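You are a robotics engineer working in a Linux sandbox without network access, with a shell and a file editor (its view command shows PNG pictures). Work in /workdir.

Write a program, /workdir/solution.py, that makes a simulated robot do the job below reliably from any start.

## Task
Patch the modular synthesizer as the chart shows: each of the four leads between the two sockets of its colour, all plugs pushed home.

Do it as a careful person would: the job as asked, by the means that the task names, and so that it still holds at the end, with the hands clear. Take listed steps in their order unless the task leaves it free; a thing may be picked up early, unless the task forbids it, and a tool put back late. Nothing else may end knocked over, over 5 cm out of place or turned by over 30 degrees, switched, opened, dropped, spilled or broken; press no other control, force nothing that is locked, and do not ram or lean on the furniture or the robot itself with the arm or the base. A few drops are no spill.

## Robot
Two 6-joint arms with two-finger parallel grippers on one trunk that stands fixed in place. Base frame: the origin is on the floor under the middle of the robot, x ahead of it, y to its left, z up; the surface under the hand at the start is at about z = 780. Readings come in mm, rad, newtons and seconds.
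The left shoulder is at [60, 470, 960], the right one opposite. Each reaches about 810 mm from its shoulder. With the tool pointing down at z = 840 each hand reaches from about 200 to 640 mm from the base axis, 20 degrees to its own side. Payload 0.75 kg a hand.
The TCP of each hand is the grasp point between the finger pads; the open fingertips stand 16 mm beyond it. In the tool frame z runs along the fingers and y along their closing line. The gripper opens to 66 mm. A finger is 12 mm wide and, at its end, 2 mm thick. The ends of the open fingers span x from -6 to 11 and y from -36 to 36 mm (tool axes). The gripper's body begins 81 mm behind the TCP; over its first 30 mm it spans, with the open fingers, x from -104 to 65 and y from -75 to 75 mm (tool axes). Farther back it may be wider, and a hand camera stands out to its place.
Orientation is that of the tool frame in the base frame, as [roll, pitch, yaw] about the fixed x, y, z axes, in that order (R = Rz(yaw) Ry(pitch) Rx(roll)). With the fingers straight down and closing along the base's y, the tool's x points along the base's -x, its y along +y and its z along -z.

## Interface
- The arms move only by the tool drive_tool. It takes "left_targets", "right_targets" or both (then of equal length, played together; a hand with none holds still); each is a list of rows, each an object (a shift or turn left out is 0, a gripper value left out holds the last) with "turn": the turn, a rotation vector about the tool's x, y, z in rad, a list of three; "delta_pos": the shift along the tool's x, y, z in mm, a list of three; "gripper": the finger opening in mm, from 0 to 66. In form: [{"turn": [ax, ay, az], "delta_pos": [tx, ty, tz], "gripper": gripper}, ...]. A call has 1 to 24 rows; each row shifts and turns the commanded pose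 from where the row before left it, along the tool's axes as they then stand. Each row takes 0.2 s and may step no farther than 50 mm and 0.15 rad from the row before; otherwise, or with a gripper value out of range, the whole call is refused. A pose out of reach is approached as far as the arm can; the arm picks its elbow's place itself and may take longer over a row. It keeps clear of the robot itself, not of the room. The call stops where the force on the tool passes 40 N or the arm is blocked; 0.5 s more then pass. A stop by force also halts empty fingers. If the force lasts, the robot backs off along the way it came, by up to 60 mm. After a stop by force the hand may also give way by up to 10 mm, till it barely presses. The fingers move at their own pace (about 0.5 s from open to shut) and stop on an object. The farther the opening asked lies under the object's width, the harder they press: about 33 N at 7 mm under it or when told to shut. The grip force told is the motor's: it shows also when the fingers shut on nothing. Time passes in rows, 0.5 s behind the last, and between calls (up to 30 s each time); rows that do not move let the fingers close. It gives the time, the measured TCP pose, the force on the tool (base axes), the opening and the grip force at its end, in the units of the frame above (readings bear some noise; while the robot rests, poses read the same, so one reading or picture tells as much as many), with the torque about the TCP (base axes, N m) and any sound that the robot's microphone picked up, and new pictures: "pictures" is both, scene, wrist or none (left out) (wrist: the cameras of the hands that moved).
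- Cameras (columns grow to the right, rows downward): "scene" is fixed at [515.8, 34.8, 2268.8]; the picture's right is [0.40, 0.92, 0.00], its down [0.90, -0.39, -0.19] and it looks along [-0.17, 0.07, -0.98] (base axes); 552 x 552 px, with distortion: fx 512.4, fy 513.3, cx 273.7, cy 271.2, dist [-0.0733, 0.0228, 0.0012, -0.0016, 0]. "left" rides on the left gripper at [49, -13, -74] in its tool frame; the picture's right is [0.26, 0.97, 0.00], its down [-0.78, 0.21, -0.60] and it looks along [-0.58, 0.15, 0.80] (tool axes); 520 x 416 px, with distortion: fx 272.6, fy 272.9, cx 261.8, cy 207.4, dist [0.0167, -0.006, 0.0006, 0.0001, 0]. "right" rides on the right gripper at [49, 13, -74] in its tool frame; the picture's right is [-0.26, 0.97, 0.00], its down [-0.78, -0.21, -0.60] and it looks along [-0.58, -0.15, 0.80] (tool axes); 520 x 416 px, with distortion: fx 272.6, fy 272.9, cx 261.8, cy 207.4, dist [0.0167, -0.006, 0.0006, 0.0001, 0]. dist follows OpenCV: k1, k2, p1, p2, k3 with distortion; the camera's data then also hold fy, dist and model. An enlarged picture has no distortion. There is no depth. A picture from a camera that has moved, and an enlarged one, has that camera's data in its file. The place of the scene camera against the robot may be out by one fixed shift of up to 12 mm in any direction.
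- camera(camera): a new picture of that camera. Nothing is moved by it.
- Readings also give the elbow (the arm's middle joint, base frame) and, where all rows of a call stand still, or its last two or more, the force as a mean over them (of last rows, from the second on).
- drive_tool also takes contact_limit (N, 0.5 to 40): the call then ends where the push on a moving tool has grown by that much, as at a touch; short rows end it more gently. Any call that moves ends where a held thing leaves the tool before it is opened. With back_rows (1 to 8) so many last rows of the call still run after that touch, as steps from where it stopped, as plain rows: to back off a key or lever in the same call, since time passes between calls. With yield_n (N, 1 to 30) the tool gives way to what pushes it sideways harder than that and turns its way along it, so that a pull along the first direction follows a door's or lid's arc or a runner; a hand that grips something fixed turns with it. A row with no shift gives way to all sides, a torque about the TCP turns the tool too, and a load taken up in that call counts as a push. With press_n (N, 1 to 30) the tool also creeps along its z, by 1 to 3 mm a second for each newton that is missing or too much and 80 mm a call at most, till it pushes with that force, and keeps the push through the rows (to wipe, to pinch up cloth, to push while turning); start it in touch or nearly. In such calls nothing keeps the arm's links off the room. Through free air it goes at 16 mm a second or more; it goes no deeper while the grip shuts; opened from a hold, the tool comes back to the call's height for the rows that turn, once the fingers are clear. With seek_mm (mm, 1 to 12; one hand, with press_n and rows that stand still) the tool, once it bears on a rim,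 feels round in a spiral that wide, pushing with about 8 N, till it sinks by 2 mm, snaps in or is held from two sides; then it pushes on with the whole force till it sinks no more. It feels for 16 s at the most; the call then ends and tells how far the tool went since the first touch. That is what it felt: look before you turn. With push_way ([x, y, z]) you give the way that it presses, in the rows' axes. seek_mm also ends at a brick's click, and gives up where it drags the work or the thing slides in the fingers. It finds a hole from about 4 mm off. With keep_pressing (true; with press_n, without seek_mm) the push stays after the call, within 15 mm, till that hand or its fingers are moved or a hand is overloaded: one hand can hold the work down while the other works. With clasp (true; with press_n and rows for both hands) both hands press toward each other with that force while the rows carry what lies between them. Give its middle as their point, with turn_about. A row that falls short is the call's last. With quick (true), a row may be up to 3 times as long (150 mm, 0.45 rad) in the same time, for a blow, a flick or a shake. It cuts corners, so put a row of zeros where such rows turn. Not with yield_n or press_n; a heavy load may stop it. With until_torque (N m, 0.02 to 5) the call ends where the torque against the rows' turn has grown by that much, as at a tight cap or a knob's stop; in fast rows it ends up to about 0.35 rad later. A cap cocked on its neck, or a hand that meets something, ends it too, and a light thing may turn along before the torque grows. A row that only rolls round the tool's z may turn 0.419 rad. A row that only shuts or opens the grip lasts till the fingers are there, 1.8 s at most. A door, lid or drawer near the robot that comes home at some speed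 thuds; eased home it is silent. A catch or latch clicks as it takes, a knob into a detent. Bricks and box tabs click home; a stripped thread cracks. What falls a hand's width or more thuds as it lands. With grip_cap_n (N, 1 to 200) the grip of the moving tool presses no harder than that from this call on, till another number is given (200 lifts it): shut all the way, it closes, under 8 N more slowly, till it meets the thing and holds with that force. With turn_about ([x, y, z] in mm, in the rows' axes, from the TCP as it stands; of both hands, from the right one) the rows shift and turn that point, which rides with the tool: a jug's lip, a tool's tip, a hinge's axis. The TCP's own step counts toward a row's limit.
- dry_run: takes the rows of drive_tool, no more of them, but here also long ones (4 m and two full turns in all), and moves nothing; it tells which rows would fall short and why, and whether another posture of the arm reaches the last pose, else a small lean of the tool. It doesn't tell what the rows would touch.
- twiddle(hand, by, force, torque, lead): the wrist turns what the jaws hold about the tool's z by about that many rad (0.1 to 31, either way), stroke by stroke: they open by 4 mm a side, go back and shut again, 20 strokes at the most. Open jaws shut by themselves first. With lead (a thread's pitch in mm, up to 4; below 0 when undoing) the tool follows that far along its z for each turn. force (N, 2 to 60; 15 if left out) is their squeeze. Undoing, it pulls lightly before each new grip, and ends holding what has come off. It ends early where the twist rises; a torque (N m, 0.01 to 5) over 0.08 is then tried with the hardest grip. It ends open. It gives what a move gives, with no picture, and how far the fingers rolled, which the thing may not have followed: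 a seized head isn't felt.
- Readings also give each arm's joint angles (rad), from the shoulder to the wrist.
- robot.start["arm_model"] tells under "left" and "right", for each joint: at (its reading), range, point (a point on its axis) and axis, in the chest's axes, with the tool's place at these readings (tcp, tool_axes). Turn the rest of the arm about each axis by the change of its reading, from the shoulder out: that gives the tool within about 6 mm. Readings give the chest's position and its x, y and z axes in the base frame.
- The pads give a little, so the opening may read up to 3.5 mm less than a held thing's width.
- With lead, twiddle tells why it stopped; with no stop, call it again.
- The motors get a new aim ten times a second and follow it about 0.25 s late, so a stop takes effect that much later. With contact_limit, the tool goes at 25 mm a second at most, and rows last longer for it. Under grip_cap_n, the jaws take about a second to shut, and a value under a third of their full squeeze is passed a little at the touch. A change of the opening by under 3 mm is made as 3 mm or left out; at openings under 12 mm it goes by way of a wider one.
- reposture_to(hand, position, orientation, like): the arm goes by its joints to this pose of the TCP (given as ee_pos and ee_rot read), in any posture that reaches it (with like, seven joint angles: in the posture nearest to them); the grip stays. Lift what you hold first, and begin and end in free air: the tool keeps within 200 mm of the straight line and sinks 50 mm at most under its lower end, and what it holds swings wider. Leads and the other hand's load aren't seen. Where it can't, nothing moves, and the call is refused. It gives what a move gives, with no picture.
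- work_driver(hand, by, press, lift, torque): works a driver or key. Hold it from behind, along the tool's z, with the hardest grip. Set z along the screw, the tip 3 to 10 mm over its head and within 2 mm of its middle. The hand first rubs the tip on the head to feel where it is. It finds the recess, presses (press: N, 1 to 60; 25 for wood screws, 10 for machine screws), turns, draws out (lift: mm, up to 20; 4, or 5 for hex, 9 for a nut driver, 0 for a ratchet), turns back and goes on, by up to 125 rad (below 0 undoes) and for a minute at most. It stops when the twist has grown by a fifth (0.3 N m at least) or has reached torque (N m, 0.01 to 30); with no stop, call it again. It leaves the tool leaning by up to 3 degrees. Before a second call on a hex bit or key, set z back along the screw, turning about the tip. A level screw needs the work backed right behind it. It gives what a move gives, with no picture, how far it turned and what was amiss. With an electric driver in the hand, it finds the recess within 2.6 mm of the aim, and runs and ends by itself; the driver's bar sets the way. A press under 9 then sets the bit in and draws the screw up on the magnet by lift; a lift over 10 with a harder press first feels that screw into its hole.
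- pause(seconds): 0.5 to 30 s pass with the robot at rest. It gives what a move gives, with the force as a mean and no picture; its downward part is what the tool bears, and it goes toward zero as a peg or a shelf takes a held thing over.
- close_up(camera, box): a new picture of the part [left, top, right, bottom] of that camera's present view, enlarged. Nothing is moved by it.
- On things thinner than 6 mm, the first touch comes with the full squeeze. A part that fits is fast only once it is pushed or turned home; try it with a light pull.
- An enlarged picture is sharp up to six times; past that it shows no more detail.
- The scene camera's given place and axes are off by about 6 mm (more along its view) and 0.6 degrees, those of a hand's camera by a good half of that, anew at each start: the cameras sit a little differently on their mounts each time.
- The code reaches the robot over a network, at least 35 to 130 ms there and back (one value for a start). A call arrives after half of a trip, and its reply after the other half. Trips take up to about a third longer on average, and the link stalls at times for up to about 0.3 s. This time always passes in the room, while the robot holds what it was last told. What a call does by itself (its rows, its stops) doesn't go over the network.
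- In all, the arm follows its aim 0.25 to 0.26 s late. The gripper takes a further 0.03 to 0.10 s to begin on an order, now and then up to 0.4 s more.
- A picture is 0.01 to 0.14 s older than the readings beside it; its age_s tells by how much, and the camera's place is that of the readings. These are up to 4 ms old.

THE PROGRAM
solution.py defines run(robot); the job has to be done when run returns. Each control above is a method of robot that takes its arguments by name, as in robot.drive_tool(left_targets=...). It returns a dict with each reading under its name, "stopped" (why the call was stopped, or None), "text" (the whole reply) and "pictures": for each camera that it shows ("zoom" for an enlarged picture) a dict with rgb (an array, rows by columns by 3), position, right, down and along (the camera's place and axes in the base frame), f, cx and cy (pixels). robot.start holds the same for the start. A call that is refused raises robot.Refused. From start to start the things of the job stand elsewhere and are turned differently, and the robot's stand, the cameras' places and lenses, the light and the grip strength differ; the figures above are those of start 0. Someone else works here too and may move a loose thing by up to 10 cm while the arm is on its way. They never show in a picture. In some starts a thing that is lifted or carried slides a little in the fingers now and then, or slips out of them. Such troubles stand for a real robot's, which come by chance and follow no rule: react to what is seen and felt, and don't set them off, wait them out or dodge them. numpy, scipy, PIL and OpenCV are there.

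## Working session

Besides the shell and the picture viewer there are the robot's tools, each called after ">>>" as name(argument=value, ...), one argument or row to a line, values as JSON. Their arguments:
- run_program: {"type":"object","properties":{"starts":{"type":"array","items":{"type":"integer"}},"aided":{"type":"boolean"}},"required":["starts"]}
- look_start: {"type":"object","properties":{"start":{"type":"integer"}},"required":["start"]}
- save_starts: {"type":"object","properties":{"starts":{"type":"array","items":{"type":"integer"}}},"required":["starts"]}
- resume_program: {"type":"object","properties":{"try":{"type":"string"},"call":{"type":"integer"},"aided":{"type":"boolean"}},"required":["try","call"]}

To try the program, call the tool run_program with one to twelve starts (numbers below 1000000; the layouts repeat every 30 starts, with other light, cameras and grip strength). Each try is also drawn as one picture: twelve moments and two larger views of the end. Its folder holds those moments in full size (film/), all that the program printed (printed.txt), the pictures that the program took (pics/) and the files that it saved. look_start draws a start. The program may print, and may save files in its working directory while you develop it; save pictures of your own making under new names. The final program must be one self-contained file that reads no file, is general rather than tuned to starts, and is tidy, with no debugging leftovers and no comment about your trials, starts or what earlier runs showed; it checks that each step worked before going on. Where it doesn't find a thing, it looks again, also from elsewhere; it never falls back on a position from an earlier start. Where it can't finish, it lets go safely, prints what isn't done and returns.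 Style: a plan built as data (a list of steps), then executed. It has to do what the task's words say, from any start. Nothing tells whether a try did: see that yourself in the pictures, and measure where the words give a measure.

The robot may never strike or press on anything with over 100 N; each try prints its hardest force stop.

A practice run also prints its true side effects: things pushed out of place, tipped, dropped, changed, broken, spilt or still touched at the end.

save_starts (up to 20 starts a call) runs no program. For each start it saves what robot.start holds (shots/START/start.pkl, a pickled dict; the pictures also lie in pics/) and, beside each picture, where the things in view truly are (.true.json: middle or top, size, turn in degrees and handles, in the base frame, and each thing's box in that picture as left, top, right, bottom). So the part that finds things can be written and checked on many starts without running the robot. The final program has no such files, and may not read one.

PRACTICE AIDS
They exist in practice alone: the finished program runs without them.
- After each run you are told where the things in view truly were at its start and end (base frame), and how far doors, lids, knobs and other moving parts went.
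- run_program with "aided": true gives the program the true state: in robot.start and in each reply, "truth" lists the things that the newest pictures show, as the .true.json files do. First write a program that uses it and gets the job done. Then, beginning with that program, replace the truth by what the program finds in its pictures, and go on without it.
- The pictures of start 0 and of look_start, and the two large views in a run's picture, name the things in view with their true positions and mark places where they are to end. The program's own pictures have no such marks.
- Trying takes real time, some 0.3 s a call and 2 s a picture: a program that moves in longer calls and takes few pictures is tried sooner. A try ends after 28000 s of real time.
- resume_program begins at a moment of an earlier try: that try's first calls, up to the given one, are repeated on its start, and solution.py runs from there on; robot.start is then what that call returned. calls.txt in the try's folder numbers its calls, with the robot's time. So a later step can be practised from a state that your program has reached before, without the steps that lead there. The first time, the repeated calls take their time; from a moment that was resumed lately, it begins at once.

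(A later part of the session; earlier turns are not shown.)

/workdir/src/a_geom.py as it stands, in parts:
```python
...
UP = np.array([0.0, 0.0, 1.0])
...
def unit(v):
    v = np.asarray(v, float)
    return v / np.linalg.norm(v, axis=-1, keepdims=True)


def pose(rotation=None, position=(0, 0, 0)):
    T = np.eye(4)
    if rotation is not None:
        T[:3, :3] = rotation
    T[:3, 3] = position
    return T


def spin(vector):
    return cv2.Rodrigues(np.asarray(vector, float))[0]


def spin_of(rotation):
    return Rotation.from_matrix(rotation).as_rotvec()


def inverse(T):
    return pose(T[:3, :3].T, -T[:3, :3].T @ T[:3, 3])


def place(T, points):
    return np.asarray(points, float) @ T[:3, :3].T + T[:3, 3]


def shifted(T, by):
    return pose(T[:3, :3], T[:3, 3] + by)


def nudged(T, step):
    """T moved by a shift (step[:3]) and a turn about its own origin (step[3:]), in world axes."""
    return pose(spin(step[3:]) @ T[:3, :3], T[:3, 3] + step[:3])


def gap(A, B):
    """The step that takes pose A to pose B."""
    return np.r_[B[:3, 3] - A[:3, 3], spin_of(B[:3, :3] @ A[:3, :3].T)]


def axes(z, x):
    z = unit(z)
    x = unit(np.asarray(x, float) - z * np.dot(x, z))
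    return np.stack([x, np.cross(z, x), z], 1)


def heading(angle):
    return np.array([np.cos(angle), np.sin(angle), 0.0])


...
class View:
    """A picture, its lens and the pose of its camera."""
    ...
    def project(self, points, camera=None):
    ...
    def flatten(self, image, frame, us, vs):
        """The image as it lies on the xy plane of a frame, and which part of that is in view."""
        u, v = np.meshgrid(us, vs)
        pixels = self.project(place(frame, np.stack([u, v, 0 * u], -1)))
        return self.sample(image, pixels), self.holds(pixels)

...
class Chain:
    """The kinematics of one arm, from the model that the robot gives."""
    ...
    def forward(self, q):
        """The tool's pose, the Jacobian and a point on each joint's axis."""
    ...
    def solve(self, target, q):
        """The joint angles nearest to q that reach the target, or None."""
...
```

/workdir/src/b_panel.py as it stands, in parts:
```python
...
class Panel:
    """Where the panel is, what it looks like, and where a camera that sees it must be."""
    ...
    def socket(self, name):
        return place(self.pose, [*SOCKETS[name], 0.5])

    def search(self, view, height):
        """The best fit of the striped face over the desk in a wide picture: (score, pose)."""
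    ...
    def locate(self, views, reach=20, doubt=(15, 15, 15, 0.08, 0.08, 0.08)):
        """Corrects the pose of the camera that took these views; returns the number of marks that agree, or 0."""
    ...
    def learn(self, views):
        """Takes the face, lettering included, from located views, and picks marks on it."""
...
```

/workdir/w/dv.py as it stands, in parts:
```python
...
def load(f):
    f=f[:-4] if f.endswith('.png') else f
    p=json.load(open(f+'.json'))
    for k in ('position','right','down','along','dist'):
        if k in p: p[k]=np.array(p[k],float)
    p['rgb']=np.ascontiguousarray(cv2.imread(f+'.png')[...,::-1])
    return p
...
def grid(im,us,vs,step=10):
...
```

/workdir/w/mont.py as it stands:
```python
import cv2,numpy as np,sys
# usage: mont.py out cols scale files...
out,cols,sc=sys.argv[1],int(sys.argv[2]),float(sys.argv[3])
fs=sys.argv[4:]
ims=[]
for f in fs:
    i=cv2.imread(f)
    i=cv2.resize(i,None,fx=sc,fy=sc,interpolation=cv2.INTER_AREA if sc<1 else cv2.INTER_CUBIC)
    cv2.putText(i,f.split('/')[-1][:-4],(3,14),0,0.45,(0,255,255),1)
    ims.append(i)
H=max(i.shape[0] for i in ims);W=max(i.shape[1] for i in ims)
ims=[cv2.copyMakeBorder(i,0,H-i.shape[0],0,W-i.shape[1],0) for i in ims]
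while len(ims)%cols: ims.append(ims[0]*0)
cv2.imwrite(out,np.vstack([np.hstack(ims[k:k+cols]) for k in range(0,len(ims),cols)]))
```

```bash
cd /workdir; cat > w/dev2.py <<'EOF'

import pickle,copy
np.set_printoptions(precision=2,suppress=True,linewidth=200)
LOG=open('log.txt','w')
def log(*a): print(*a,file=LOG,flush=True)
rad=np.radians
DOWN=axes([0,0,-1],[-1,0,0])
SIG=np.r_[.01,.01,.01,.04,.04,.08,[15,15,4,.003,.003,.02],[4,4,4,.005,.005,.005]]
BAND=np.array([5.5,10.5,9,5,3,3])*1e-3
class H:
    def __init__(s,robot,side):
        s.robot=robot;s.side=side;st=robot.start
        s.nom=Chain(st['arm_model'][side],pose(None,st['chest position']))
        s.take(st);s.command=s.read.copy();s.qc=s.q.copy()
        s.mount0=inverse(s.read)@View(st['pictures'][side]).pose
        s.obs=[];s.x=np.zeros(18);s.build(s.x)
    def __getstate__(s): return {k:v for k,v in s.__dict__.items() if k!='robot'}
    def build(s,x):
        c=copy.copy(s.nom);o=np.array([430,0,830.]);W=pose(None,o)@nudged(np.eye(4),x[6:12])@pose(None,-o)
        c.rest=c.rest-x[:6];c.axes=c.axes@W[:3,:3].T;c.points=place(W,c.points);c.tool=W@c.tool
        s.chain=c;s.mount=s.mount0@nudged(np.eye(4),x[12:])
    def refit(s):
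        def res(x):
            s.build(x)
            return np.concatenate([gap(s.chain.forward(q)[0]@s.mount,T)/[.4,.4,.4,.003,.003,.003] for q,T in s.obs]+[x/SIG])
        s.x=least_squares(res,s.x,x_scale=SIG,loss='soft_l1',f_scale=2).x;s.build(s.x)
    @property
    def tool(s): return s.chain.forward(s.q)[0]
    def take(s,r):
        s.r=r;s.read=pose(Rotation.from_euler('xyz',r[s.side+'_ee_rot']).as_matrix(),r[s.side+'_ee_pos'])
        q=np.array(r[s.side+'_joint angles'])[s.nom.moving];s.q=s.nom.solve(s.read,q);s.force=np.array(r[s.side+'_force'])
        if s.q is None: s.q=q
        s.opening=r[s.side+'_opening']
    def drive(s,qs,grip=None,**k):
        rows=[]
        for q in qs:
            T=s.nom.forward(q)[0];D=inverse(s.command)@T
            rows.append({'delta_pos':D[:3,3].tolist(),'turn':spin_of(D[:3,:3]).tolist()})
            if grip is not None: rows[-1]['gripper']=grip
            s.command=T;s.qc=q
        while len(rows)>24:
            s.robot.drive_tool(**{s.side+'_targets':rows[:24]});rows=rows[24:]
        r=s.robot.drive_tool(**{s.side+'_targets':rows},**k);s.take(r)
        extra=[l for l in r['text'].split('\n') if not l.startswith(('left_','right_','chest','clock','left joints','right joints','truth'))]
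        if r['stopped'] or extra: log('  stopped',r['stopped'],extra)
        if r['stopped']: s.command=s.read.copy();s.qc=s.q.copy()
        return r
    def ik(s,T):
        d=T[:3,3]-s.chain.shoulder;w=np.arctan2(d[1],d[0])*(-1 if s.side=='left' else 1)
        for roll in (0,-2,2):
            q=s.chain.solve(T,[w,0.3,1.5,0,1.3,roll])
            if q is not None and q[4]>0.2 and abs(q[3])<2.4 and q[2]>0.4: return q
    def go(s,T,step=40,ang=0.12,**k):
        q1=s.ik(T)
        if q1 is None: log('no ik');return None
        q0=s.qc;A=s.chain.forward(q0)[0]
        n=int(max(1,np.ceil(np.linalg.norm(T[:3,3]-A[:3,3])/step)))
        while True:
            ps=[pose(s.chain.forward(q0+(q1-q0)*i/n)[0][:3,:3],A[:3,3]+(T[:3,3]-A[:3,3])*i/n) for i in range(1,n)]+[T]
            if max(np.linalg.norm(gap(a,b)[3:]) for a,b in zip([A]+ps,ps))<ang: break
            n+=1
        return s.drive([s.chain.solve(p,q0+(q1-q0)*(i+1)/n) for i,p in enumerate(ps)],**k)
    def settle(s,T,tol=0.7,n=8,point=(0,0,12),**k):
        qt=s.chain.solve(T,s.q)
        for i in range(n):
            e=place(T,point)-place(s.tool,point);dq=qt-s.q
            log('   settle',e,(dq*1000).round(),'lag',((s.qc-s.q)*1000).round())
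            if np.abs(e/[1,1,2]).max()<tol: break
            lag=s.qc-s.q;sg=np.sign(dq)
            big=np.abs(dq)>[.0008,.001,.001,.003,.002,.005]
            lead=np.where(big,np.maximum(lag*sg,BAND*0.8)*sg+dq,lag*0.6)
            s.drive([s.q+lead],**k)
    def view(s,r=None):
        v=View((r or s.robot.camera(camera=s.side))['pictures'][s.side]);v.pose=s.tool@s.mount;return v
    def zoom(s,wide,P,half):
        v=zoom(s.robot,s.side,wide,P,half);v.pose=wide.pose;return v
    def calib(s,P,vs,reach=20):
        g=vs[0].pose;n=P.locate(vs,reach);d=gap(g,vs[0].pose)
        log(' calib',s.side,n,d[:3],np.degrees(d[3:]))
        if n: s.obs.append((s.q,vs[0].pose));s.refit()
        return n
def zoom(robot,cam,wide,P,half):
    c=wide.project(P);h=half*wide.size/wide.size[0]
    c=np.clip(c,h,wide.size-h)
    return View(robot.close_up(camera=cam,box=[int(v) for v in (*(c-h),*(c+h))])['pictures']['zoom'])
def setup(robot,true=None):
    L,R=H(robot,'left'),H(robot,'right')
    L.go(pose(DOWN,[280,420,1080]));R.go(pose(DOWN,[280,-520,1080]))
    P=Panel();w=View(robot.camera(camera='scene')['pictures']['scene'])
    sc,P.pose=P.search(w,830)
    if true is not None: P.pose=true
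    vs=[zoom(robot,'scene',w,place(P.pose,[u,0,0]),w.size[0]/12) for u in (-75,75)]
    g=vs[0].pose;n=P.locate(vs,doubt=(15,15,15,.002,.002,.05))
    P.learn(vs);w.pose=vs[0].pose
    return L,R,P,w
def lean(az,tilt,sign):
    z=heading(az)*np.sin(tilt)-UP*np.cos(tilt)
    return axes(z,sign*(heading(az)*np.cos(tilt)+UP*np.sin(tilt)))
def at(R,p,point=(0,0,12)): return pose(R,np.array(p,float)-R@np.array(point,float))
def calibrate(h,P):
    sg=1 if h.side=='left' else -1;yaw=np.arctan2(P.pose[1,1],P.pose[0,1])
    for u,v,z,az,tilt,sign in [(-120,0,130,0,0,-1),(-150,-10,100,-110,38,1),(-120,0,130,-50,0,1),(-90,20,100,-10,30,-1)]:
        r=h.go(pose(lean(yaw+rad(az)*sg,rad(tilt),sign),place(P.pose,[u*sg,v,z])),pictures='wrist',grip=40)
        if r: h.calib(P,[h.view(r)],25 if not h.obs else 15)
    log('x',np.degrees(h.x[:6]),h.x[6:9],h.x[12:15])
EOF
cat src/a_geom.py src/b_panel.py w/dev2.py > solution.py; cat >> solution.py <<'EOF'
def run(robot):
    L,R,P,w=setup(robot,pose(spin(UP*rad(-87.1)),(366,28,830)))
    calibrate(L,P)
    c=np.array([386,257,785.]);a=unit(c-[385,280,785]);az=np.arctan2(a[1],a[0])
    G=c+a*(25.5-14-12)
    Rp=lean(az,rad(38),1)
    tip=(-3,0,16)
    L.go(at(Rp,G+[0,0,100]),grip=26)
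    L.go(at(Rp,G+[0,0,20]));L.settle(at(Rp,G+[0,0,20]),tol=1)
    v=L.view();L.calib(P,[v]);z=L.zoom(v,G,60)
    pickle.dump((v,z,L.tool),open('hover.pkl','wb'))
    for i in range(14):
        T=L.chain.forward(L.qc)[0]
        L.drive([L.chain.solve(shifted(T,[0,0,-2]),L.qc)])
        log('down',place(L.tool,tip),L.force)
    v=L.view();z=L.zoom(v,G,60)
    L.drive([L.qc]*4,grip=0)
    log('grip',L.opening,L.r['left_gripper_force'],L.force,place(L.tool,tip))
    v=L.view();z=L.zoom(v,G,60)
    L.go(shifted(L.tool,[0,0,80]),step=20)
    log('lift',L.opening)
    v=L.view();z=L.zoom(v,place(L.tool,[5,0,15]),60)
    S=P.socket('wobble sine');Ri=lean(rad(-10),rad(52),-1)
    L.go(at(Ri,S+[0,0,70]),step=20)
    L.go(at(Ri,S+[0,0,35]),step=20);L.settle(at(Ri,S+[0,0,35]))
    v=L.view();L.calib(P,[v]);z=L.zoom(v,S+[0,0,15],60)
    zoom(robot,'scene',w,S+[0,80,0],70)
    pickle.dump((L,R,P,w,v,z),open('state.pkl','wb'))
EOF
```

```text
(no output)
```

>>> run_program(
  starts=[0],
)

```text
start 0: the program crashed; ended at 28 s after 20 calls; force stops 0; side effects: none; picture: runs/008_start0/film.png
truly, at the start (base frame, mm): red patch lead middle [263.0, 360.0, 783.0]; red patch plug middle [289.0, 265.0, 785.0], turned -131.0 degrees; red patch plug middle [328.0, 286.0, 785.0], turned -134.0 degrees; green patch lead middle [407.0, 354.0, 783.0]; green patch plug middle [386.0, 257.0, 785.0], turned -163.0 degrees; green patch plug middle [430.0, 257.0, 785.0], turned -168.0 degrees; yellow patch lead middle [250.0, -332.0, 783.0]; yellow patch plug middle [251.0, -233.0, 785.0], turned 175.0 degrees; yellow patch plug middle [294.0, -243.0, 785.0], turned -147.0 degrees; blue patch lead middle [426.0, -301.0, 783.0]; blue patch plug middle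 [393.0, -207.0, 785.0], turned -163.0 degrees; blue patch plug middle [437.0, -202.0, 785.0], turned -154.0 degrees; output knob middle [412.0, -88.0, 838.0], turned to -0.0 degrees (shut -135.0, open 135.0); envelope knob middle [409.0, -29.0, 838.0], turned to -0.0 degrees (shut -135.0, open 135.0); filter knob middle [406.0, 30.0, 838.0], turned to -0.0 degrees (shut -135.0, open 135.0); wobble knob middle [400.0, 148.0, 838.0], turned to -0.0 degrees (shut -135.0, open 135.0)
truly, at the end (base frame, mm): red patch lead middle [263.0, 360.0, 783.0]; red patch plug middle [289.0, 265.0, 785.0], turned -131.0 degrees; red patch plug middle [328.0, 286.0, 785.0], turned -134.0 degrees; green patch lead middle [407.0, 354.0, 783.0]; green patch plug middle [386.0, 257.0, 785.0], turned -163.0 degrees; green patch plug middle [430.0, 257.0, 785.0], turned -168.0 degrees; yellow patch lead middle [250.0, -332.0, 783.0]; yellow patch plug middle [251.0, -233.0, 785.0], turned 175.0 degrees; yellow patch plug middle [294.0, -243.0, 785.0], turned -147.0 degrees; blue patch lead middle [426.0, -301.0, 783.0]; blue patch plug middle [393.0, -207.0, 785.0], turned -163.0 degrees; blue patch plug middle [437.0, -202.0, 785.0], turned -154.0 degrees; wobble knob middle [400.0, 148.0, 838.0], turned to -0.0 degrees (shut -135.0, open 135.0); step two button middle [525.0, 265.0, 825.0], slid to -0.0 (shut 0.0, open 3.0); step three button middle [525.0, 231.0, 825.0], slid to -0.0 (shut 0.0, open 3.0); step one button middle [525.0, 299.0, 825.0], slid to -0.0 (shut 0.0, open 3.0)
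truly, parts that move: output knob turns from -135 (shut) to 135 (open) degrees: -0 at the start, -0 to -0 on the way, -0 at the end; envelope knob turns from -135 (shut) to 135 (open) degrees: -0 at the start, -0 to -0 on the way, -0 at the end; filter knob turns from -135 (shut) to 135 (open) degrees: -0 at the start, -0 to -0 on the way, -0 at the end; wobble knob turns from -135 (shut) to 135 (open) degrees: -0 at the start, -0 to -0 on the way, -0 at the end; recorder record button slides from 0 (shut) to 3 (open) mm: -0 at the start, -0 to -0 on the way, -0 at the end; recorder stop button slides from 0 (shut) to 3 (open) mm: -0 at the start, -0 to -0 on the way, -0 at the end; cable test button slides from 0 (shut) to 3 (open) mm: -0 at the start, -0 to -0 on the way, -0 at the end; oscillator knob turns from -135 (shut) to 135 (open) degrees: -0 at the start, -0 to -0 on the way, -0 at the end
Traceback (most recent call last):
  File "solution.py", line 394, in run
    pickle.dump((v,z,L.tool),open('hover.pkl','wb'))
    ~~~~~~~~~~~^^^^^^^^^^^^^^^^^^^^^^^^^^^^^^^^^^^^^
_pickle.PicklingError: Can't pickle <class '<run_path>.View'>: import of module '<run_path>' failed
```

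```bash
cd /workdir; R=$(ls -d runs/* | tail -1); cat $R/log.txt; python3 w/mont.py w/a.png 3 1 $(ls $R/pics/*.png | tail -11 | sed -n '1,2p;4,6p;8,11p')
```

```text
 calib left 30 [1.28 2.8  1.94] [ 0.86  0.16 -3.46]
 calib left 31 [ 0.65  0.76 -0.56] [ 0.07  0.28 -0.3 ]
no ik
 calib left 0 [0. 0. 0.] [0. 0. 0.]
x [ 0.15 -0.09 -0.13 -0.54  1.   -2.61] [ 0.83 -1.38  0.  ] [-1.07  0.96 -0.13]
   settle [-3.27  3.93 -7.22] [ -1.  10.   9.  -8. -14.   4.] lag [ -1.  10.   9.  -8. -14.   4.]
   settle [-1.01 -0.19 -0.81] [ 3.  0.  2. -2. -3.  8.] lag [ -2.  10.  11. -10. -17.   6.]
   settle [-1.07 -1.01  0.22] [ 3. -0. -1. -4.  3.  6.] lag [  7.   6.  10.  -8. -14.  12.]
   settle [ 2.68  0.77 -0.68] [  2.  -1.  -2.  -1. -15.  -3.] lag [  9.   3.   5.  -9. -13.   9.]
   settle [-1.88  1.43 -1.53] [-0. -1.  6. -3. -5. -5.] lag [  9.   1.  -1.  -7. -17.   3.]
   settle [-2.58  0.41 -0.17] [-1. -1.  4. -4.  6. -5.] lag [  5.   0.  11.  -6. -11.   2.]
   settle [ 2.32  1.29 -0.46] [-1.  0. -3. -6. -9.  5.] lag [ -5.  -8.   8. -12.  -6.   2.]
   settle [-0.01  1.48 -1.32] [-1.  0.  3.  0. -6.  4.] lag [ -4.  -5.  -4. -11. -13.   1.]
 calib left 0 [0. 0. 0.] [0. 0. 0.]
```

View /workdir/w/a.png

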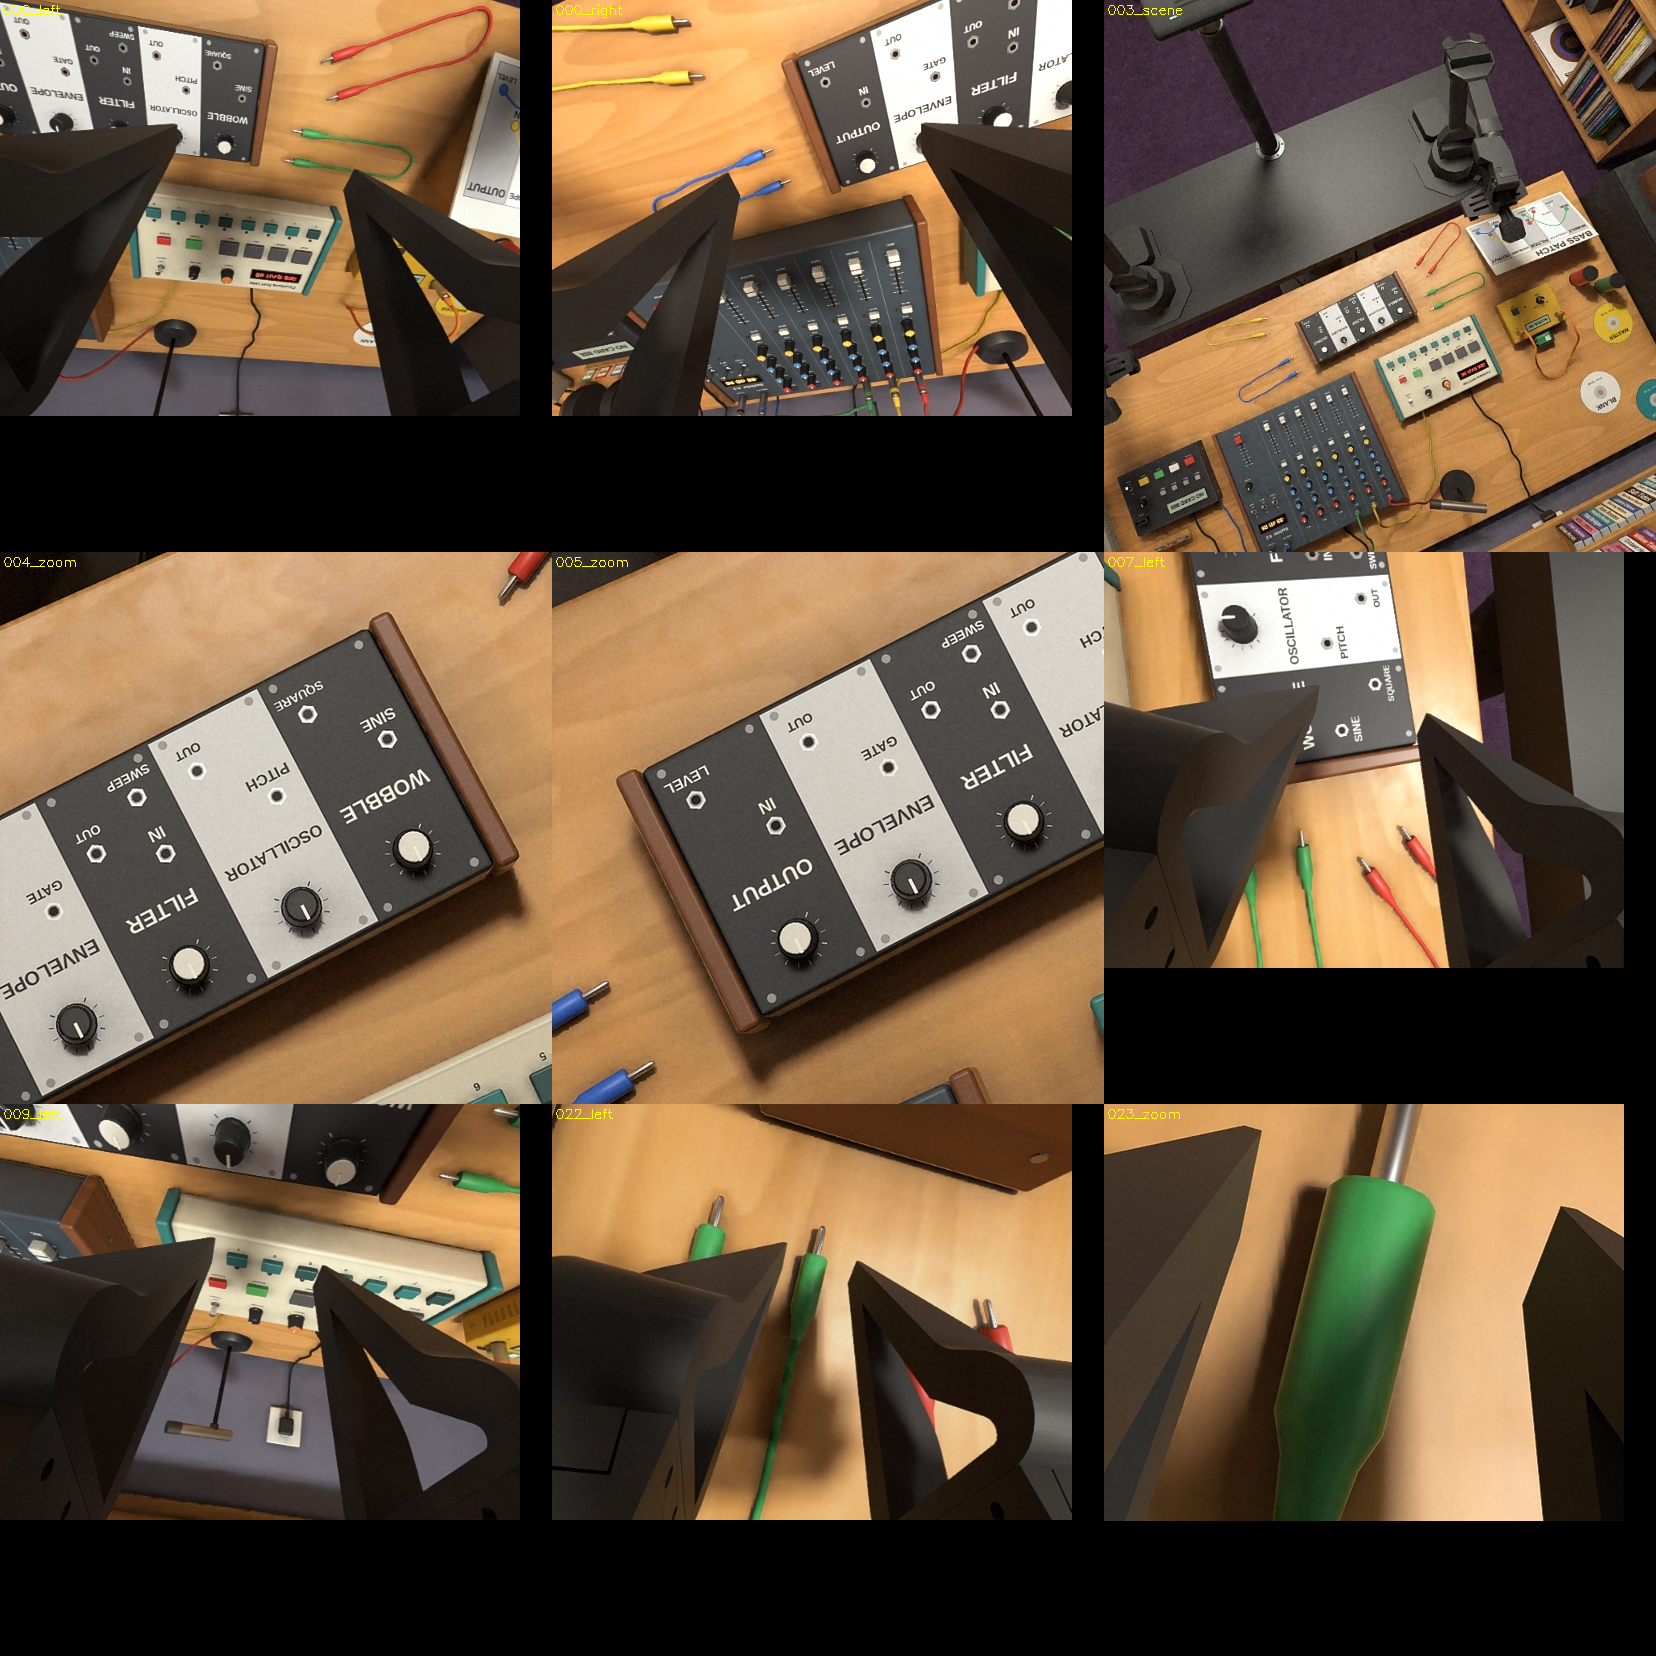

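```bash
cd /workdir; python3 - <<'EOF'
s=open('w/dev2.py').read()
a=s.index("    def settle(");b=s.index("    def view(")
s=s[:a]+'''    def aim(s,qt):
        dq=qt-s.q;big=np.abs(dq)>FINE
        return np.where(big,qt+s.sag+np.sign(dq)*BAND,s.q+s.sag+0.5*np.clip(s.qc-s.q-s.sag,-BAND,BAND))
    def settle(s,T,tol=0.7,n=8,point=(0,0,12),**k):
        qt=s.chain.solve(T,s.q)
        for i in range(n+1):
            e=place(T,point)-place(s.tool,point);dq=qt-s.q
            log('   settle',e,(dq*1000).round(),'lag',((s.qc-s.q)*1000).round(),'sag',(s.sag*1000).round())
            if np.abs(e/[1,1,2]).max()<tol or i==n: break
            s.drive([s.aim(qt)],**k)
'''+s[b:]
s=s.replace("        rows=[]\n        for q in qs:","        rows=[];q0=s.q;way=np.zeros(6)\n        for q in qs:\n            way=np.clip(way+(q-s.qc)/BAND,-1,1) if len(qs)>2 else way")
s=s.replace("        extra=[l for","""        lag=s.qc-s.q;moved=s.q-q0
        if len(qs)>2 and np.abs(moved).max()>0.02: s.sag=lag-way*BAND
        else: s.sag=np.where(np.abs(moved)>0.0015,0.4*s.sag+0.6*(lag-np.sign(moved)*BAND),s.sag)
        s.sag=np.clip(s.sag,lag-BAND,lag+BAND)
        extra=[l for""")
s=s.replace("s.obs=[];","s.sag=np.zeros(6);s.obs=[];")
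s=s.replace("class H:","FINE=np.array([.0008,.001,.001,.003,.002,.005])\nclass H:")
s=s.replace("(-120,0,130,-50,0,1),(-90,20,100,-10,30,-1)","(-120,0,130,-60,0,-1),(-90,-50,70,-10,30,-1)")
open('w/dev2.py','w').write(s)
t=open('solution.py').read()
open('w/exp.py','w').write("import sys;sys.path.insert(0,'/workdir/w')\nfrom lib import *\n"+t[t.index('def run(robot)'):])
EOF
cat src/a_geom.py src/b_panel.py w/dev2.py > w/lib.py; cp w/exp.py solution.py
```

```text
(no output)
```

>>> run_program(
  starts=[0],
)

```text
start 0: the program ran to its end; ended at 48 s after 43 calls; force stops 1, the hardest at 40 N; side effects: none; picture: runs/009_start0/film.png
truly, at the start (base frame, mm): red patch lead middle [263.0, 360.0, 783.0]; red patch plug middle [289.0, 265.0, 785.0], turned -131.0 degrees; red patch plug middle [328.0, 286.0, 785.0], turned -134.0 degrees; green patch lead middle [407.0, 354.0, 783.0]; green patch plug middle [386.0, 257.0, 785.0], turned -163.0 degrees; green patch plug middle [430.0, 257.0, 785.0], turned -168.0 degrees; yellow patch lead middle [250.0, -332.0, 783.0]; yellow patch plug middle [251.0, -233.0, 785.0], turned 175.0 degrees; yellow patch plug middle [294.0, -243.0, 785.0], turned -147.0 degrees; blue patch lead middle [426.0, -301.0, 783.0]; blue patch plug middle [393.0, -207.0, 785.0], turned -163.0 degrees; blue patch plug middle [437.0, -202.0, 785.0], turned -154.0 degrees; output knob middle [412.0, -88.0, 838.0], turned to -0.0 degrees (shut -135.0, open 135.0); envelope knob middle [409.0, -29.0, 838.0], turned to -0.0 degrees (shut -135.0, open 135.0); filter knob middle [406.0, 30.0, 838.0], turned to -0.0 degrees (shut -135.0, open 135.0); wobble knob middle [400.0, 148.0, 838.0], turned to -0.0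 degrees (shut -135.0, open 135.0)
truly, at the end (base frame, mm): red patch lead middle [263.0, 360.0, 783.0]; red patch plug middle [289.0, 265.0, 785.0], turned -131.0 degrees; red patch plug middle [328.0, 286.0, 785.0], turned -134.0 degrees; green patch lead middle [406.0, 354.0, 783.0]; green patch plug middle [383.0, 257.0, 785.0], turned -164.0 degrees; green patch plug middle [430.0, 257.0, 785.0], turned -166.0 degrees; yellow patch lead middle [250.0, -332.0, 783.0]; yellow patch plug middle [251.0, -233.0, 785.0], turned 175.0 degrees; yellow patch plug middle [294.0, -243.0, 785.0], turned -147.0 degrees; blue patch lead middle [426.0, -301.0, 783.0]; blue patch plug middle [393.0, -207.0, 785.0], turned -163.0 degrees; blue patch plug middle [437.0, -202.0, 785.0], turned -154.0 degrees; wobble knob middle [400.0, 148.0, 838.0], turned to -0.0 degrees (shut -135.0, open 135.0); oscillator knob middle [403.0, 89.0, 838.0], turned to -0.0 degrees (shut -135.0, open 135.0); modular synthesizer middle [366.0, 28.0, 806.0], turned -87.0 degrees; filter knob middle [406.0, 30.0, 838.0], turned to -0.0 degrees (shut -135.0, open 135.0)
truly, parts that move: output knob turns from -135 (shut) to 135 (open) degrees: -0 at the start, -0 to -0 on the way, -0 at the end; envelope knob turns from -135 (shut) to 135 (open) degrees: -0 at the start, -0 to -0 on the way, -0 at the end; filter knob turns from -135 (shut) to 135 (open) degrees: -0 at the start, -0 to -0 on the way, -0 at the end; wobble knob turns from -135 (shut) to 135 (open) degrees: -0 at the start, -0 to -0 on the way, -0 at the end; recorder record button slides from 0 (shut) to 3 (open) mm: -0 at the start, -0 to -0 on the way, -0 at the end; recorder stop button slides from 0 (shut) to 3 (open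) mm: -0 at the start, -0 to -0 on the way, -0 at the end; cable test button slides from 0 (shut) to 3 (open) mm: -0 at the start, -0 to -0 on the way, -0 at the end; oscillator knob turns from -135 (shut) to 135 (open) degrees: -0 at the start, -0 to -0 on the way, -0 at the end
```

```bash
cd /workdir; R=$(ls -d runs/* | tail -1); cat $R/log.txt; tail -1 $R/calls.txt; python3 w/mont.py w/a.png 3 0.9 $(ls $R/pics/*.png | tail -9 | sed -n '1p;3,4p;7,9p')
```

```text
 calib left 30 [1.01 3.06 2.09] [ 0.89  0.13 -3.47]
 calib left 31 [ 0.86  0.51 -0.61] [ 0.08  0.28 -0.31]
 calib left 37 [-0.55 -1.26  0.22] [-0.09 -0.3   0.23]
 calib left 42 [-0.7  -1.32 -0.18] [0.15 0.19 0.13]
x [ 0.14  0.03 -0.52 -0.56  1.   -2.61] [-1.06 -0.23 -0.18] [-1.44  0.84  0.74]
   settle [-2.77  2.53 -5.98] [-1. 11.  5. -8. -7.  5.] lag [-1. 11.  5. -8. -7.  5.] sag [  3.   0.  -4. -13.  -4.   8.]
   settle [ 0.58 -0.32  1.66] [-0. -4. -1. -0.  2.  7.] lag [  2.   7.   5. -18.  -5.   9.] sag [  3.  -2.  -4. -13.  -3.  10.]
 calib left 0 [0. 0. 0.] [0. 0. 0.]
down [383.7  258.41 795.71] [-1.1  0.2 -0.3]
down [383.38 258.49 793.11] [-1.   0.9  1.8]
down [383.59 258.57 791.42] [-0.3  1.2  2.3]
down [383.94 258.44 790.32] [-0.8  1.1  1.2]
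down [383.87 258.22 788.72] [-0.3  0.1  1.1]
down [384.2  257.96 787.55] [-0.4 -0.2  2.2]
down [384.01 258.15 784.95] [0.6 0.  1.1]
down [384.12 257.82 783.15] [-0.7  0.7  1.9]
down [384.49 257.67 781.77] [-2.   2.3  5.5]
down [384.82 257.6  781.61] [-4.1  5.5 11.6]
down [384.86 257.64 781.75] [-7.1  7.6 16.8]
down [385.18 257.64 781.61] [-8.  10.2 21.8]
down [385.82 257.68 781.44] [-8.6 10.4 24.8]
down [385.95 257.61 781.39] [-11.5  12.5  28.6]
  stopped stopped in row 1 (left hand): the force on the tool passed its limit at 40 N (the readings are from after the stop); the commanded pose is now the measured one ['stops so far: 1, the hardest at 40 N', 'stopped in row 1 (left hand): the force on the tool passed its limit at 40 N (the readings are from after the stop); the commanded pose is now the measured one']
grip 19.7 0.5 [0.7 2.5 2.2] [386.75 256.27 781.83]
  stopped None ['stops so far: 1, the hardest at 40 N']
lift 19.7
  stopped None ['stops so far: 1, the hardest at 40 N']
  stopped None ['stops so far: 1, the hardest at 40 N']
   settle [-2.46 -0.68 -3.19] [  4.   5.   7. -13.  -6.  11.] lag [  4.   5.   7. -13.  -6.  11.] sag [ -1.  -5.  -2. -13.  -4.  11.]
  stopped None ['stops so far: 1, the hardest at 40 N']
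   settle [-0.04 -0.76  0.15] [ 0.  0. -1. -1. -2.  4.] lag [  5.   6.   6. -19.  -9.  18.] sag [ -1.  -5.  -3. -14.  -6.  15.]
  stopped None ['stops so far: 1, the hardest at 40 N']
   settle [-0.54  0.53 -1.09] [-1. -0.  3. -2. -4.  3.] lag [  1.   0.  -9. -18. -10.  16.] sag [ -1.  -5.  -1. -19. -10.  15.]
 calib left 22 [-1.02 -0.41 -1.13] [0.1  0.13 0.11]
43 48.2 s close_up
```

View /workdir/w/a.png

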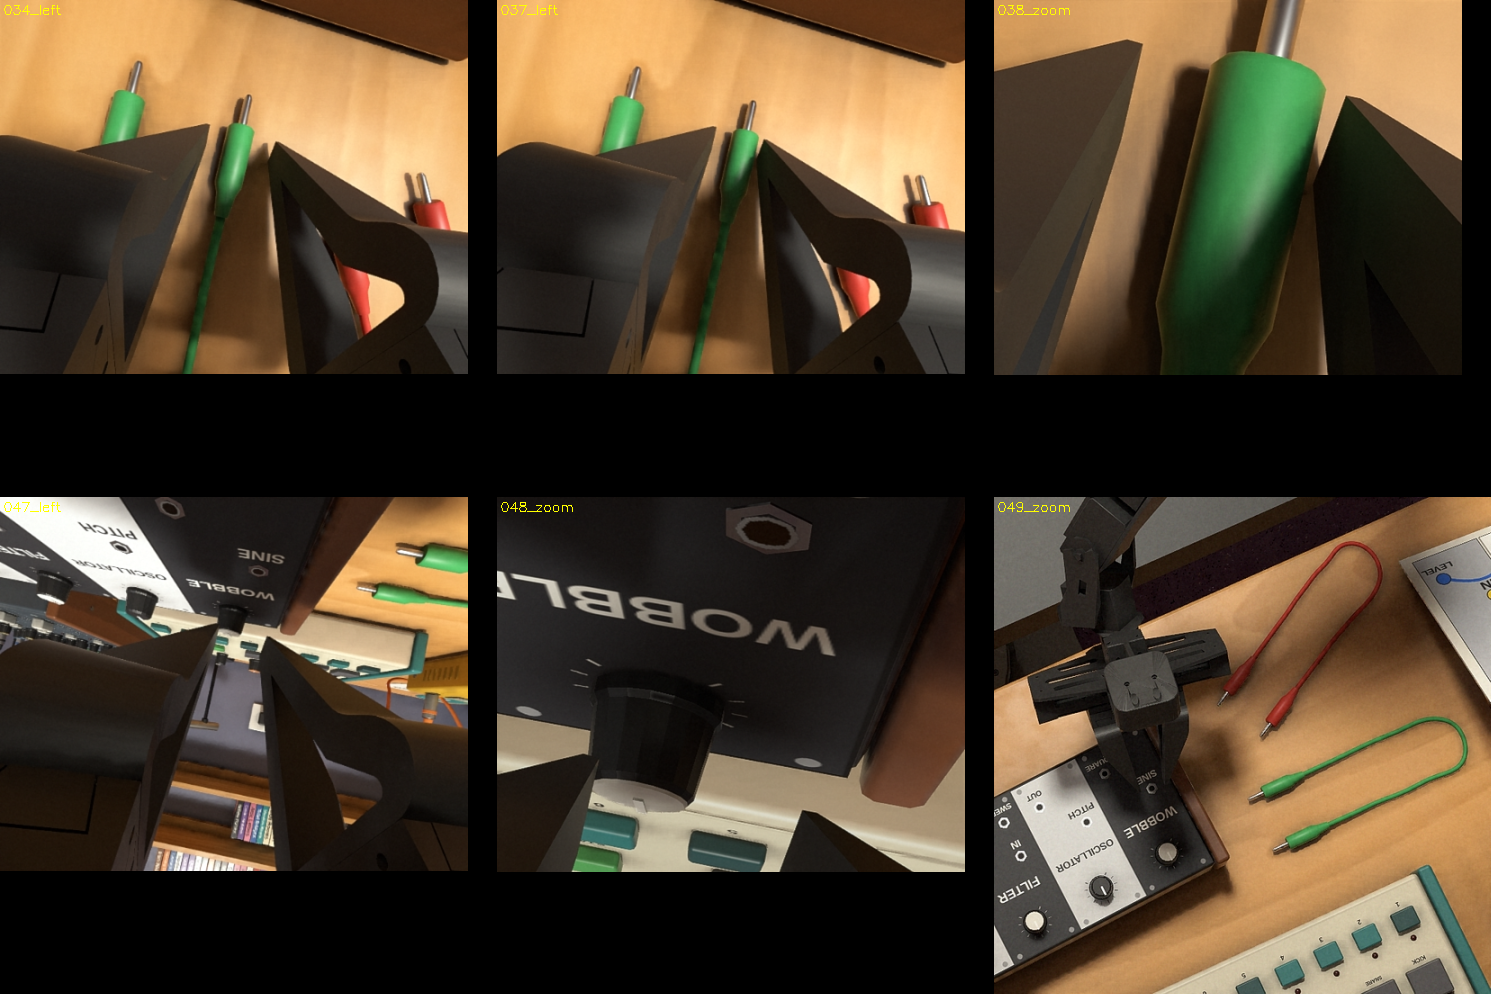

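```bash
cd /workdir; sed -i "s/'right joints','truth'/'right joints','truth','stops so','stopped in'/" w/dev2.py; cat src/a_geom.py src/b_panel.py w/dev2.py > w/lib.py; python3 - <<'EOF'
s=open('w/exp.py').read()
s=s.replace("        log('down',place(L.tool,tip),L.force)\n    v=L.view();z=L.zoom(v,G,60)\n","        log('down',place(L.tool,tip),L.force)\n        if L.force[2]>4.5: break\n    v=L.view();z=L.zoom(v,G+8*a,110);pickle.dump((v,z,L.tool),open('touch.pkl','wb'))\n")
s=s.replace("z=L.zoom(v,G,60)","z=L.zoom(v,G+8*a,110)").replace("z=L.zoom(v,place(L.tool,[5,0,15]),60)","z=L.zoom(v,place(L.tool,[5,0,15]),110);pickle.dump((v,z,L.tool),open('lift.pkl','wb'))").replace("S+[0,0,15],60","S+[0,0,15],110")
s=s.replace("    S=P.socket","    zoom(robot,'scene',w,G,70)\n    S=P.socket")
open('w/exp.py','w').write(s)
EOF
cp w/exp.py solution.py
```

```text
(no output)
```

>>> run_program(
  starts=[0],
)

```text
start 0: the program ran to its end; ended at 45 s after 38 calls; force stops 0; side effects: patch green a is still touched; picture: runs/010_start0/film.png
truly, at the start (base frame, mm): red patch lead middle [263.0, 360.0, 783.0]; red patch plug middle [289.0, 265.0, 785.0], turned -131.0 degrees; red patch plug middle [328.0, 286.0, 785.0], turned -134.0 degrees; green patch lead middle [407.0, 354.0, 783.0]; green patch plug middle [386.0, 257.0, 785.0], turned -163.0 degrees; green patch plug middle [430.0, 257.0, 785.0], turned -168.0 degrees; yellow patch lead middle [250.0, -332.0, 783.0]; yellow patch plug middle [251.0, -233.0, 785.0], turned 175.0 degrees; yellow patch plug middle [294.0, -243.0, 785.0], turned -147.0 degrees; blue patch lead middle [426.0, -301.0, 783.0]; blue patch plug middle [393.0, -207.0, 785.0], turned -163.0 degrees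; blue patch plug middle [437.0, -202.0, 785.0], turned -154.0 degrees; output knob middle [412.0, -88.0, 838.0], turned to -0.0 degrees (shut -135.0, open 135.0); envelope knob middle [409.0, -29.0, 838.0], turned to -0.0 degrees (shut -135.0, open 135.0); filter knob middle [406.0, 30.0, 838.0], turned to -0.0 degrees (shut -135.0, open 135.0); wobble knob middle [400.0, 148.0, 838.0], turned to -0.0 degrees (shut -135.0, open 135.0)
truly, at the end (base frame, mm): red patch lead middle [263.0, 360.0, 783.0]; red patch plug middle [289.0, 265.0, 785.0], turned -131.0 degrees; red patch plug middle [328.0, 286.0, 785.0], turned -134.0 degrees; green patch lead middle [409.0, 121.0, 878.0]; green patch plug middle [347.0, 159.0, 865.0], turned 167.0 degrees; green patch plug middle [432.0, 200.0, 791.0], turned -177.0 degrees; yellow patch lead middle [250.0, -332.0, 783.0]; yellow patch plug middle [251.0, -233.0, 785.0], turned 175.0 degrees; yellow patch plug middle [294.0, -243.0, 785.0], turned -147.0 degrees; blue patch lead middle [426.0, -301.0, 783.0]; blue patch plug middle [393.0, -207.0, 785.0], turned -163.0 degrees; blue patch plug middle [437.0, -202.0, 785.0], turned -154.0 degrees; wobble knob middle [400.0, 148.0, 838.0], turned to 0.0 degrees (shut -135.0, open 135.0); oscillator knob middle [403.0, 89.0, 838.0], turned to 0.0 degrees (shut -135.0, open 135.0); modular synthesizer middle [366.0, 28.0, 806.0], turned -87.0 degrees; filter knob middle [406.0, 30.0, 838.0], turned to 0.0 degrees (shut -135.0, open 135.0)
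truly, parts that move: output knob turns from -135 (shut) to 135 (open) degrees: -0 at the start, -0 to -0 on the way, -0 at the end; envelope knob turns from -135 (shut) to 135 (open) degrees: -0 at the start, -0 to -0 on the way, -0 at the end; filter knob turns from -135 (shut) to 135 (open) degrees: -0 at the start, -0 to -0 on the way, 0 at the end; wobble knob turns from -135 (shut) to 135 (open) degrees: -0 at the start, -0 to -0 on the way, 0 at the end; recorder record button slides from 0 (shut) to 3 (open) mm: -0 at the start, -0 to -0 on the way, -0 at the end; recorder stop button slides from 0 (shut) to 3 (open) mm: -0 at the start, -0 to -0 on the way, -0 at the end; cable test button slides from 0 (shut) to 3 (open) mm: -0 at the start, -0 to -0 on the way, -0 at the end; oscillator knob turns from -135 (shut) to 135 (open) degrees: -0 at the start, -0 to -0 on the way, 0 at the end
```

```bash
cd /workdir; R=$(ls -d runs/* | tail -1); tail -n +7 $R/log.txt; tail -1 $R/calls.txt; python3 w/mont.py w/a.png 3 0.9 $(ls $R/pics/*.png | tail -10 | sed -n '2p;4p;6p;8,10p')
```

```text
   settle [0.53 0.33 1.67] [ -1.  -4.  -5. -15.   5.  16.] lag [  0.   7.   4. -18.  -9.  10.] sag [  2.  -2.  -3. -16.  -8.   7.]
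 calib left 0 [0. 0. 0.] [0. 0. 0.]
down [384.47 257.98 795.76] [-0.6  1.8  1.5]
down [384.25 257.93 792.48] [-0.2  0.5  0.9]
down [384.28 257.91 791.59] [-0.1  0.   1.9]
down [384.2  257.78 789.5 ] [-0.2  0.9  1.6]
down [384.32 257.75 787.61] [ 0.1 -0.1  0.6]
down [384.76 257.82 786.82] [-1.   0.6  1.4]
down [384.45 257.92 784.51] [-1.   1.2  0.8]
down [384.3  257.88 782.22] [-0.9  0.7  0.8]
down [384.98 257.29 781.16] [-1.5  3.6  6.4]
grip 9.2 33.0 [0.1 2.6 6.7] [385.9  257.01 781.4 ]
lift 9.2
   settle [-4.09  1.05 -6.28] [ 7. 10.  9. -2. -3.  5.] lag [ 7. 10.  9. -2. -3.  5.] sag [ 2. -1.  2. -1. -1.  4.]
   settle [-0.35 -0.22 -0.04] [ 1.  0.  0. -0.  0. -3.] lag [ 9. 10. 11.  0. -4.  4.] sag [ 3. -1.  2.  3. -1.  3.]
 calib left 22 [-0.52 -0.53 -0.71] [0.09 0.16 0.06]
38 45.0 s close_up
```

View /workdir/w/a.png

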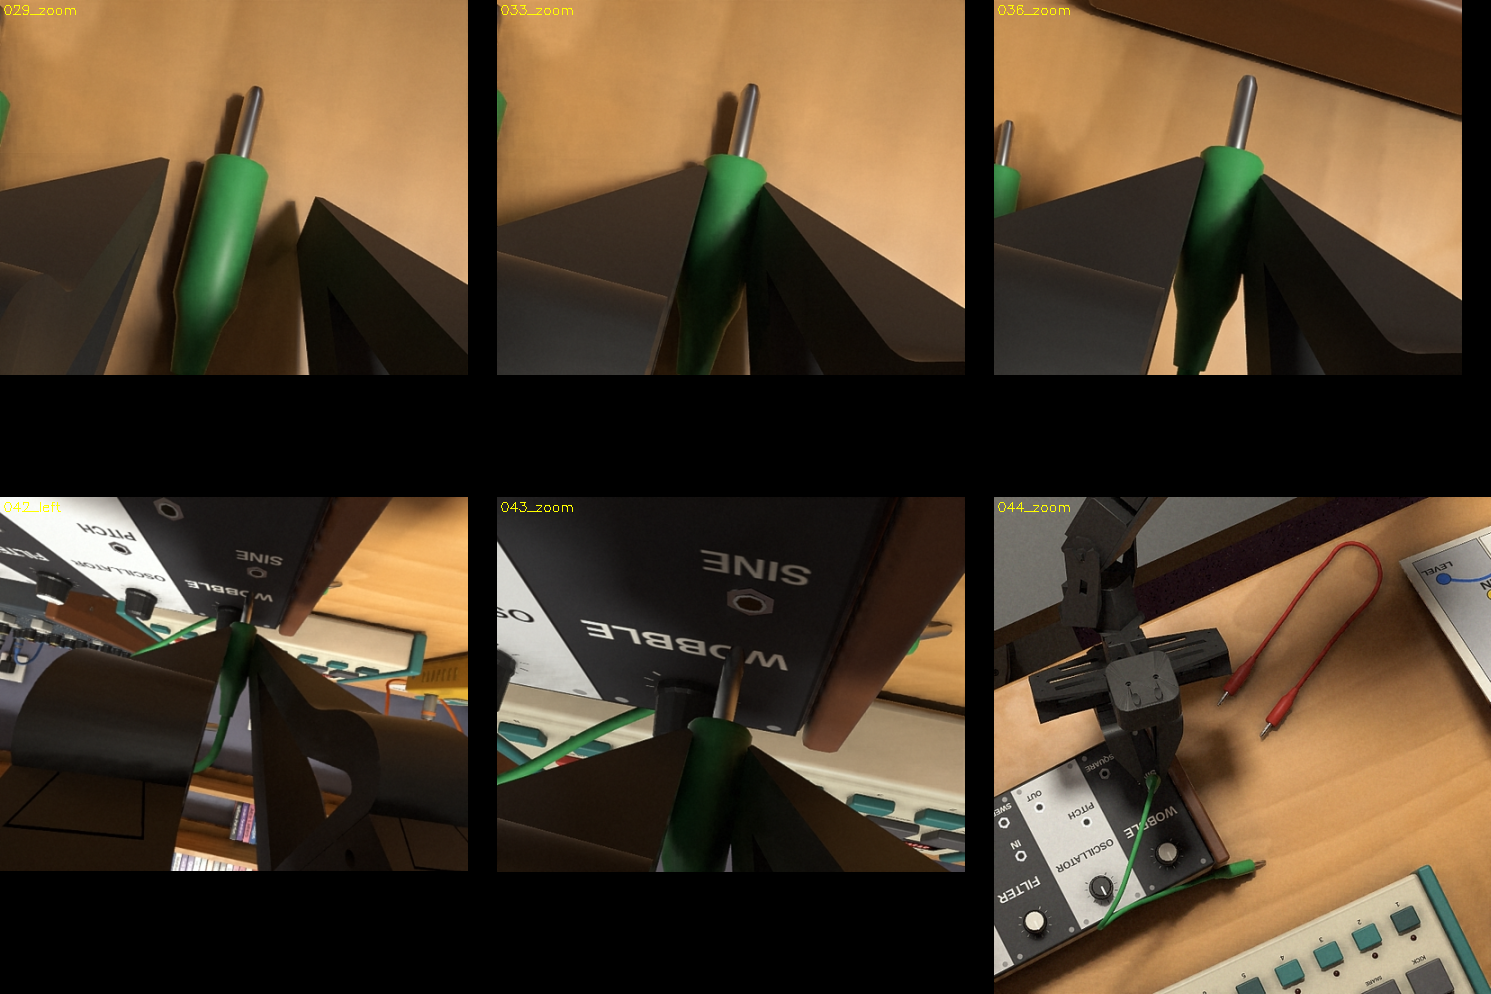

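```bash
cd /workdir; cat > w/t3.py <<'EOF'
import sys,os;sys.path.insert(0,'/workdir/w');os.chdir('/workdir/w')
from lib import *
from dv import grid
R='/workdir/runs/010_start0/'
outs=[]
for n in ('hover','touch'):
    v,z,T=pickle.load(open(R+n+'.pkl','rb'))
    c=np.array([386,257,785.]);a=unit(c-[385,280,785])
    F=pose(axes(UP,a),c)
    us=np.arange(-35,35,0.05);vs=np.arange(12,-12,-0.05)
    im,_=z.flatten(z.rgb[...,::-1],F,us,vs)
    outs.append(grid(im,us,vs,5));print(place(inverse(F),z.pose[:3,3]))
# finger corners projected
v,z,T=pickle.load(open(R+'touch.pkl','rb'))
im=cv2.resize(z.rgb[...,::-1],None,fx=1.35,fy=1.35)
for x in (-6,-3,0,3,6,9):
    for y in (-13,13):
        p=z.project(place(T,[x,y,16]))*1.35;cv2.circle(im,tuple(int(k) for k in p),2,(0,0,255) if x else (255,255,0),-1)
v,z,T=pickle.load(open(R+'lift.pkl','rb'))
im2=cv2.resize(z.rgb[...,::-1],None,fx=1.35,fy=1.35)
for x in (-6,-3,0,3,6,9):
    for y in (-4.6,4.6):
        p=z.project(place(T,[x,y,16]))*1.35;cv2.circle(im2,tuple(int(k) for k in p),2,(0,0,255) if x else (255,255,0),-1)
cv2.imwrite('a.png',np.vstack([outs[1],np.hstack([im,im2])[100:450,:1400]]))
EOF
python3 w/t3.py; python3 w/mont.py w/b.png 4 0.7 $(ls runs/010_start0/film/*.png | tail -4)
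```

```text
[-16.5   13.53 115.94]
[-16.32  13.34  98.81]
```

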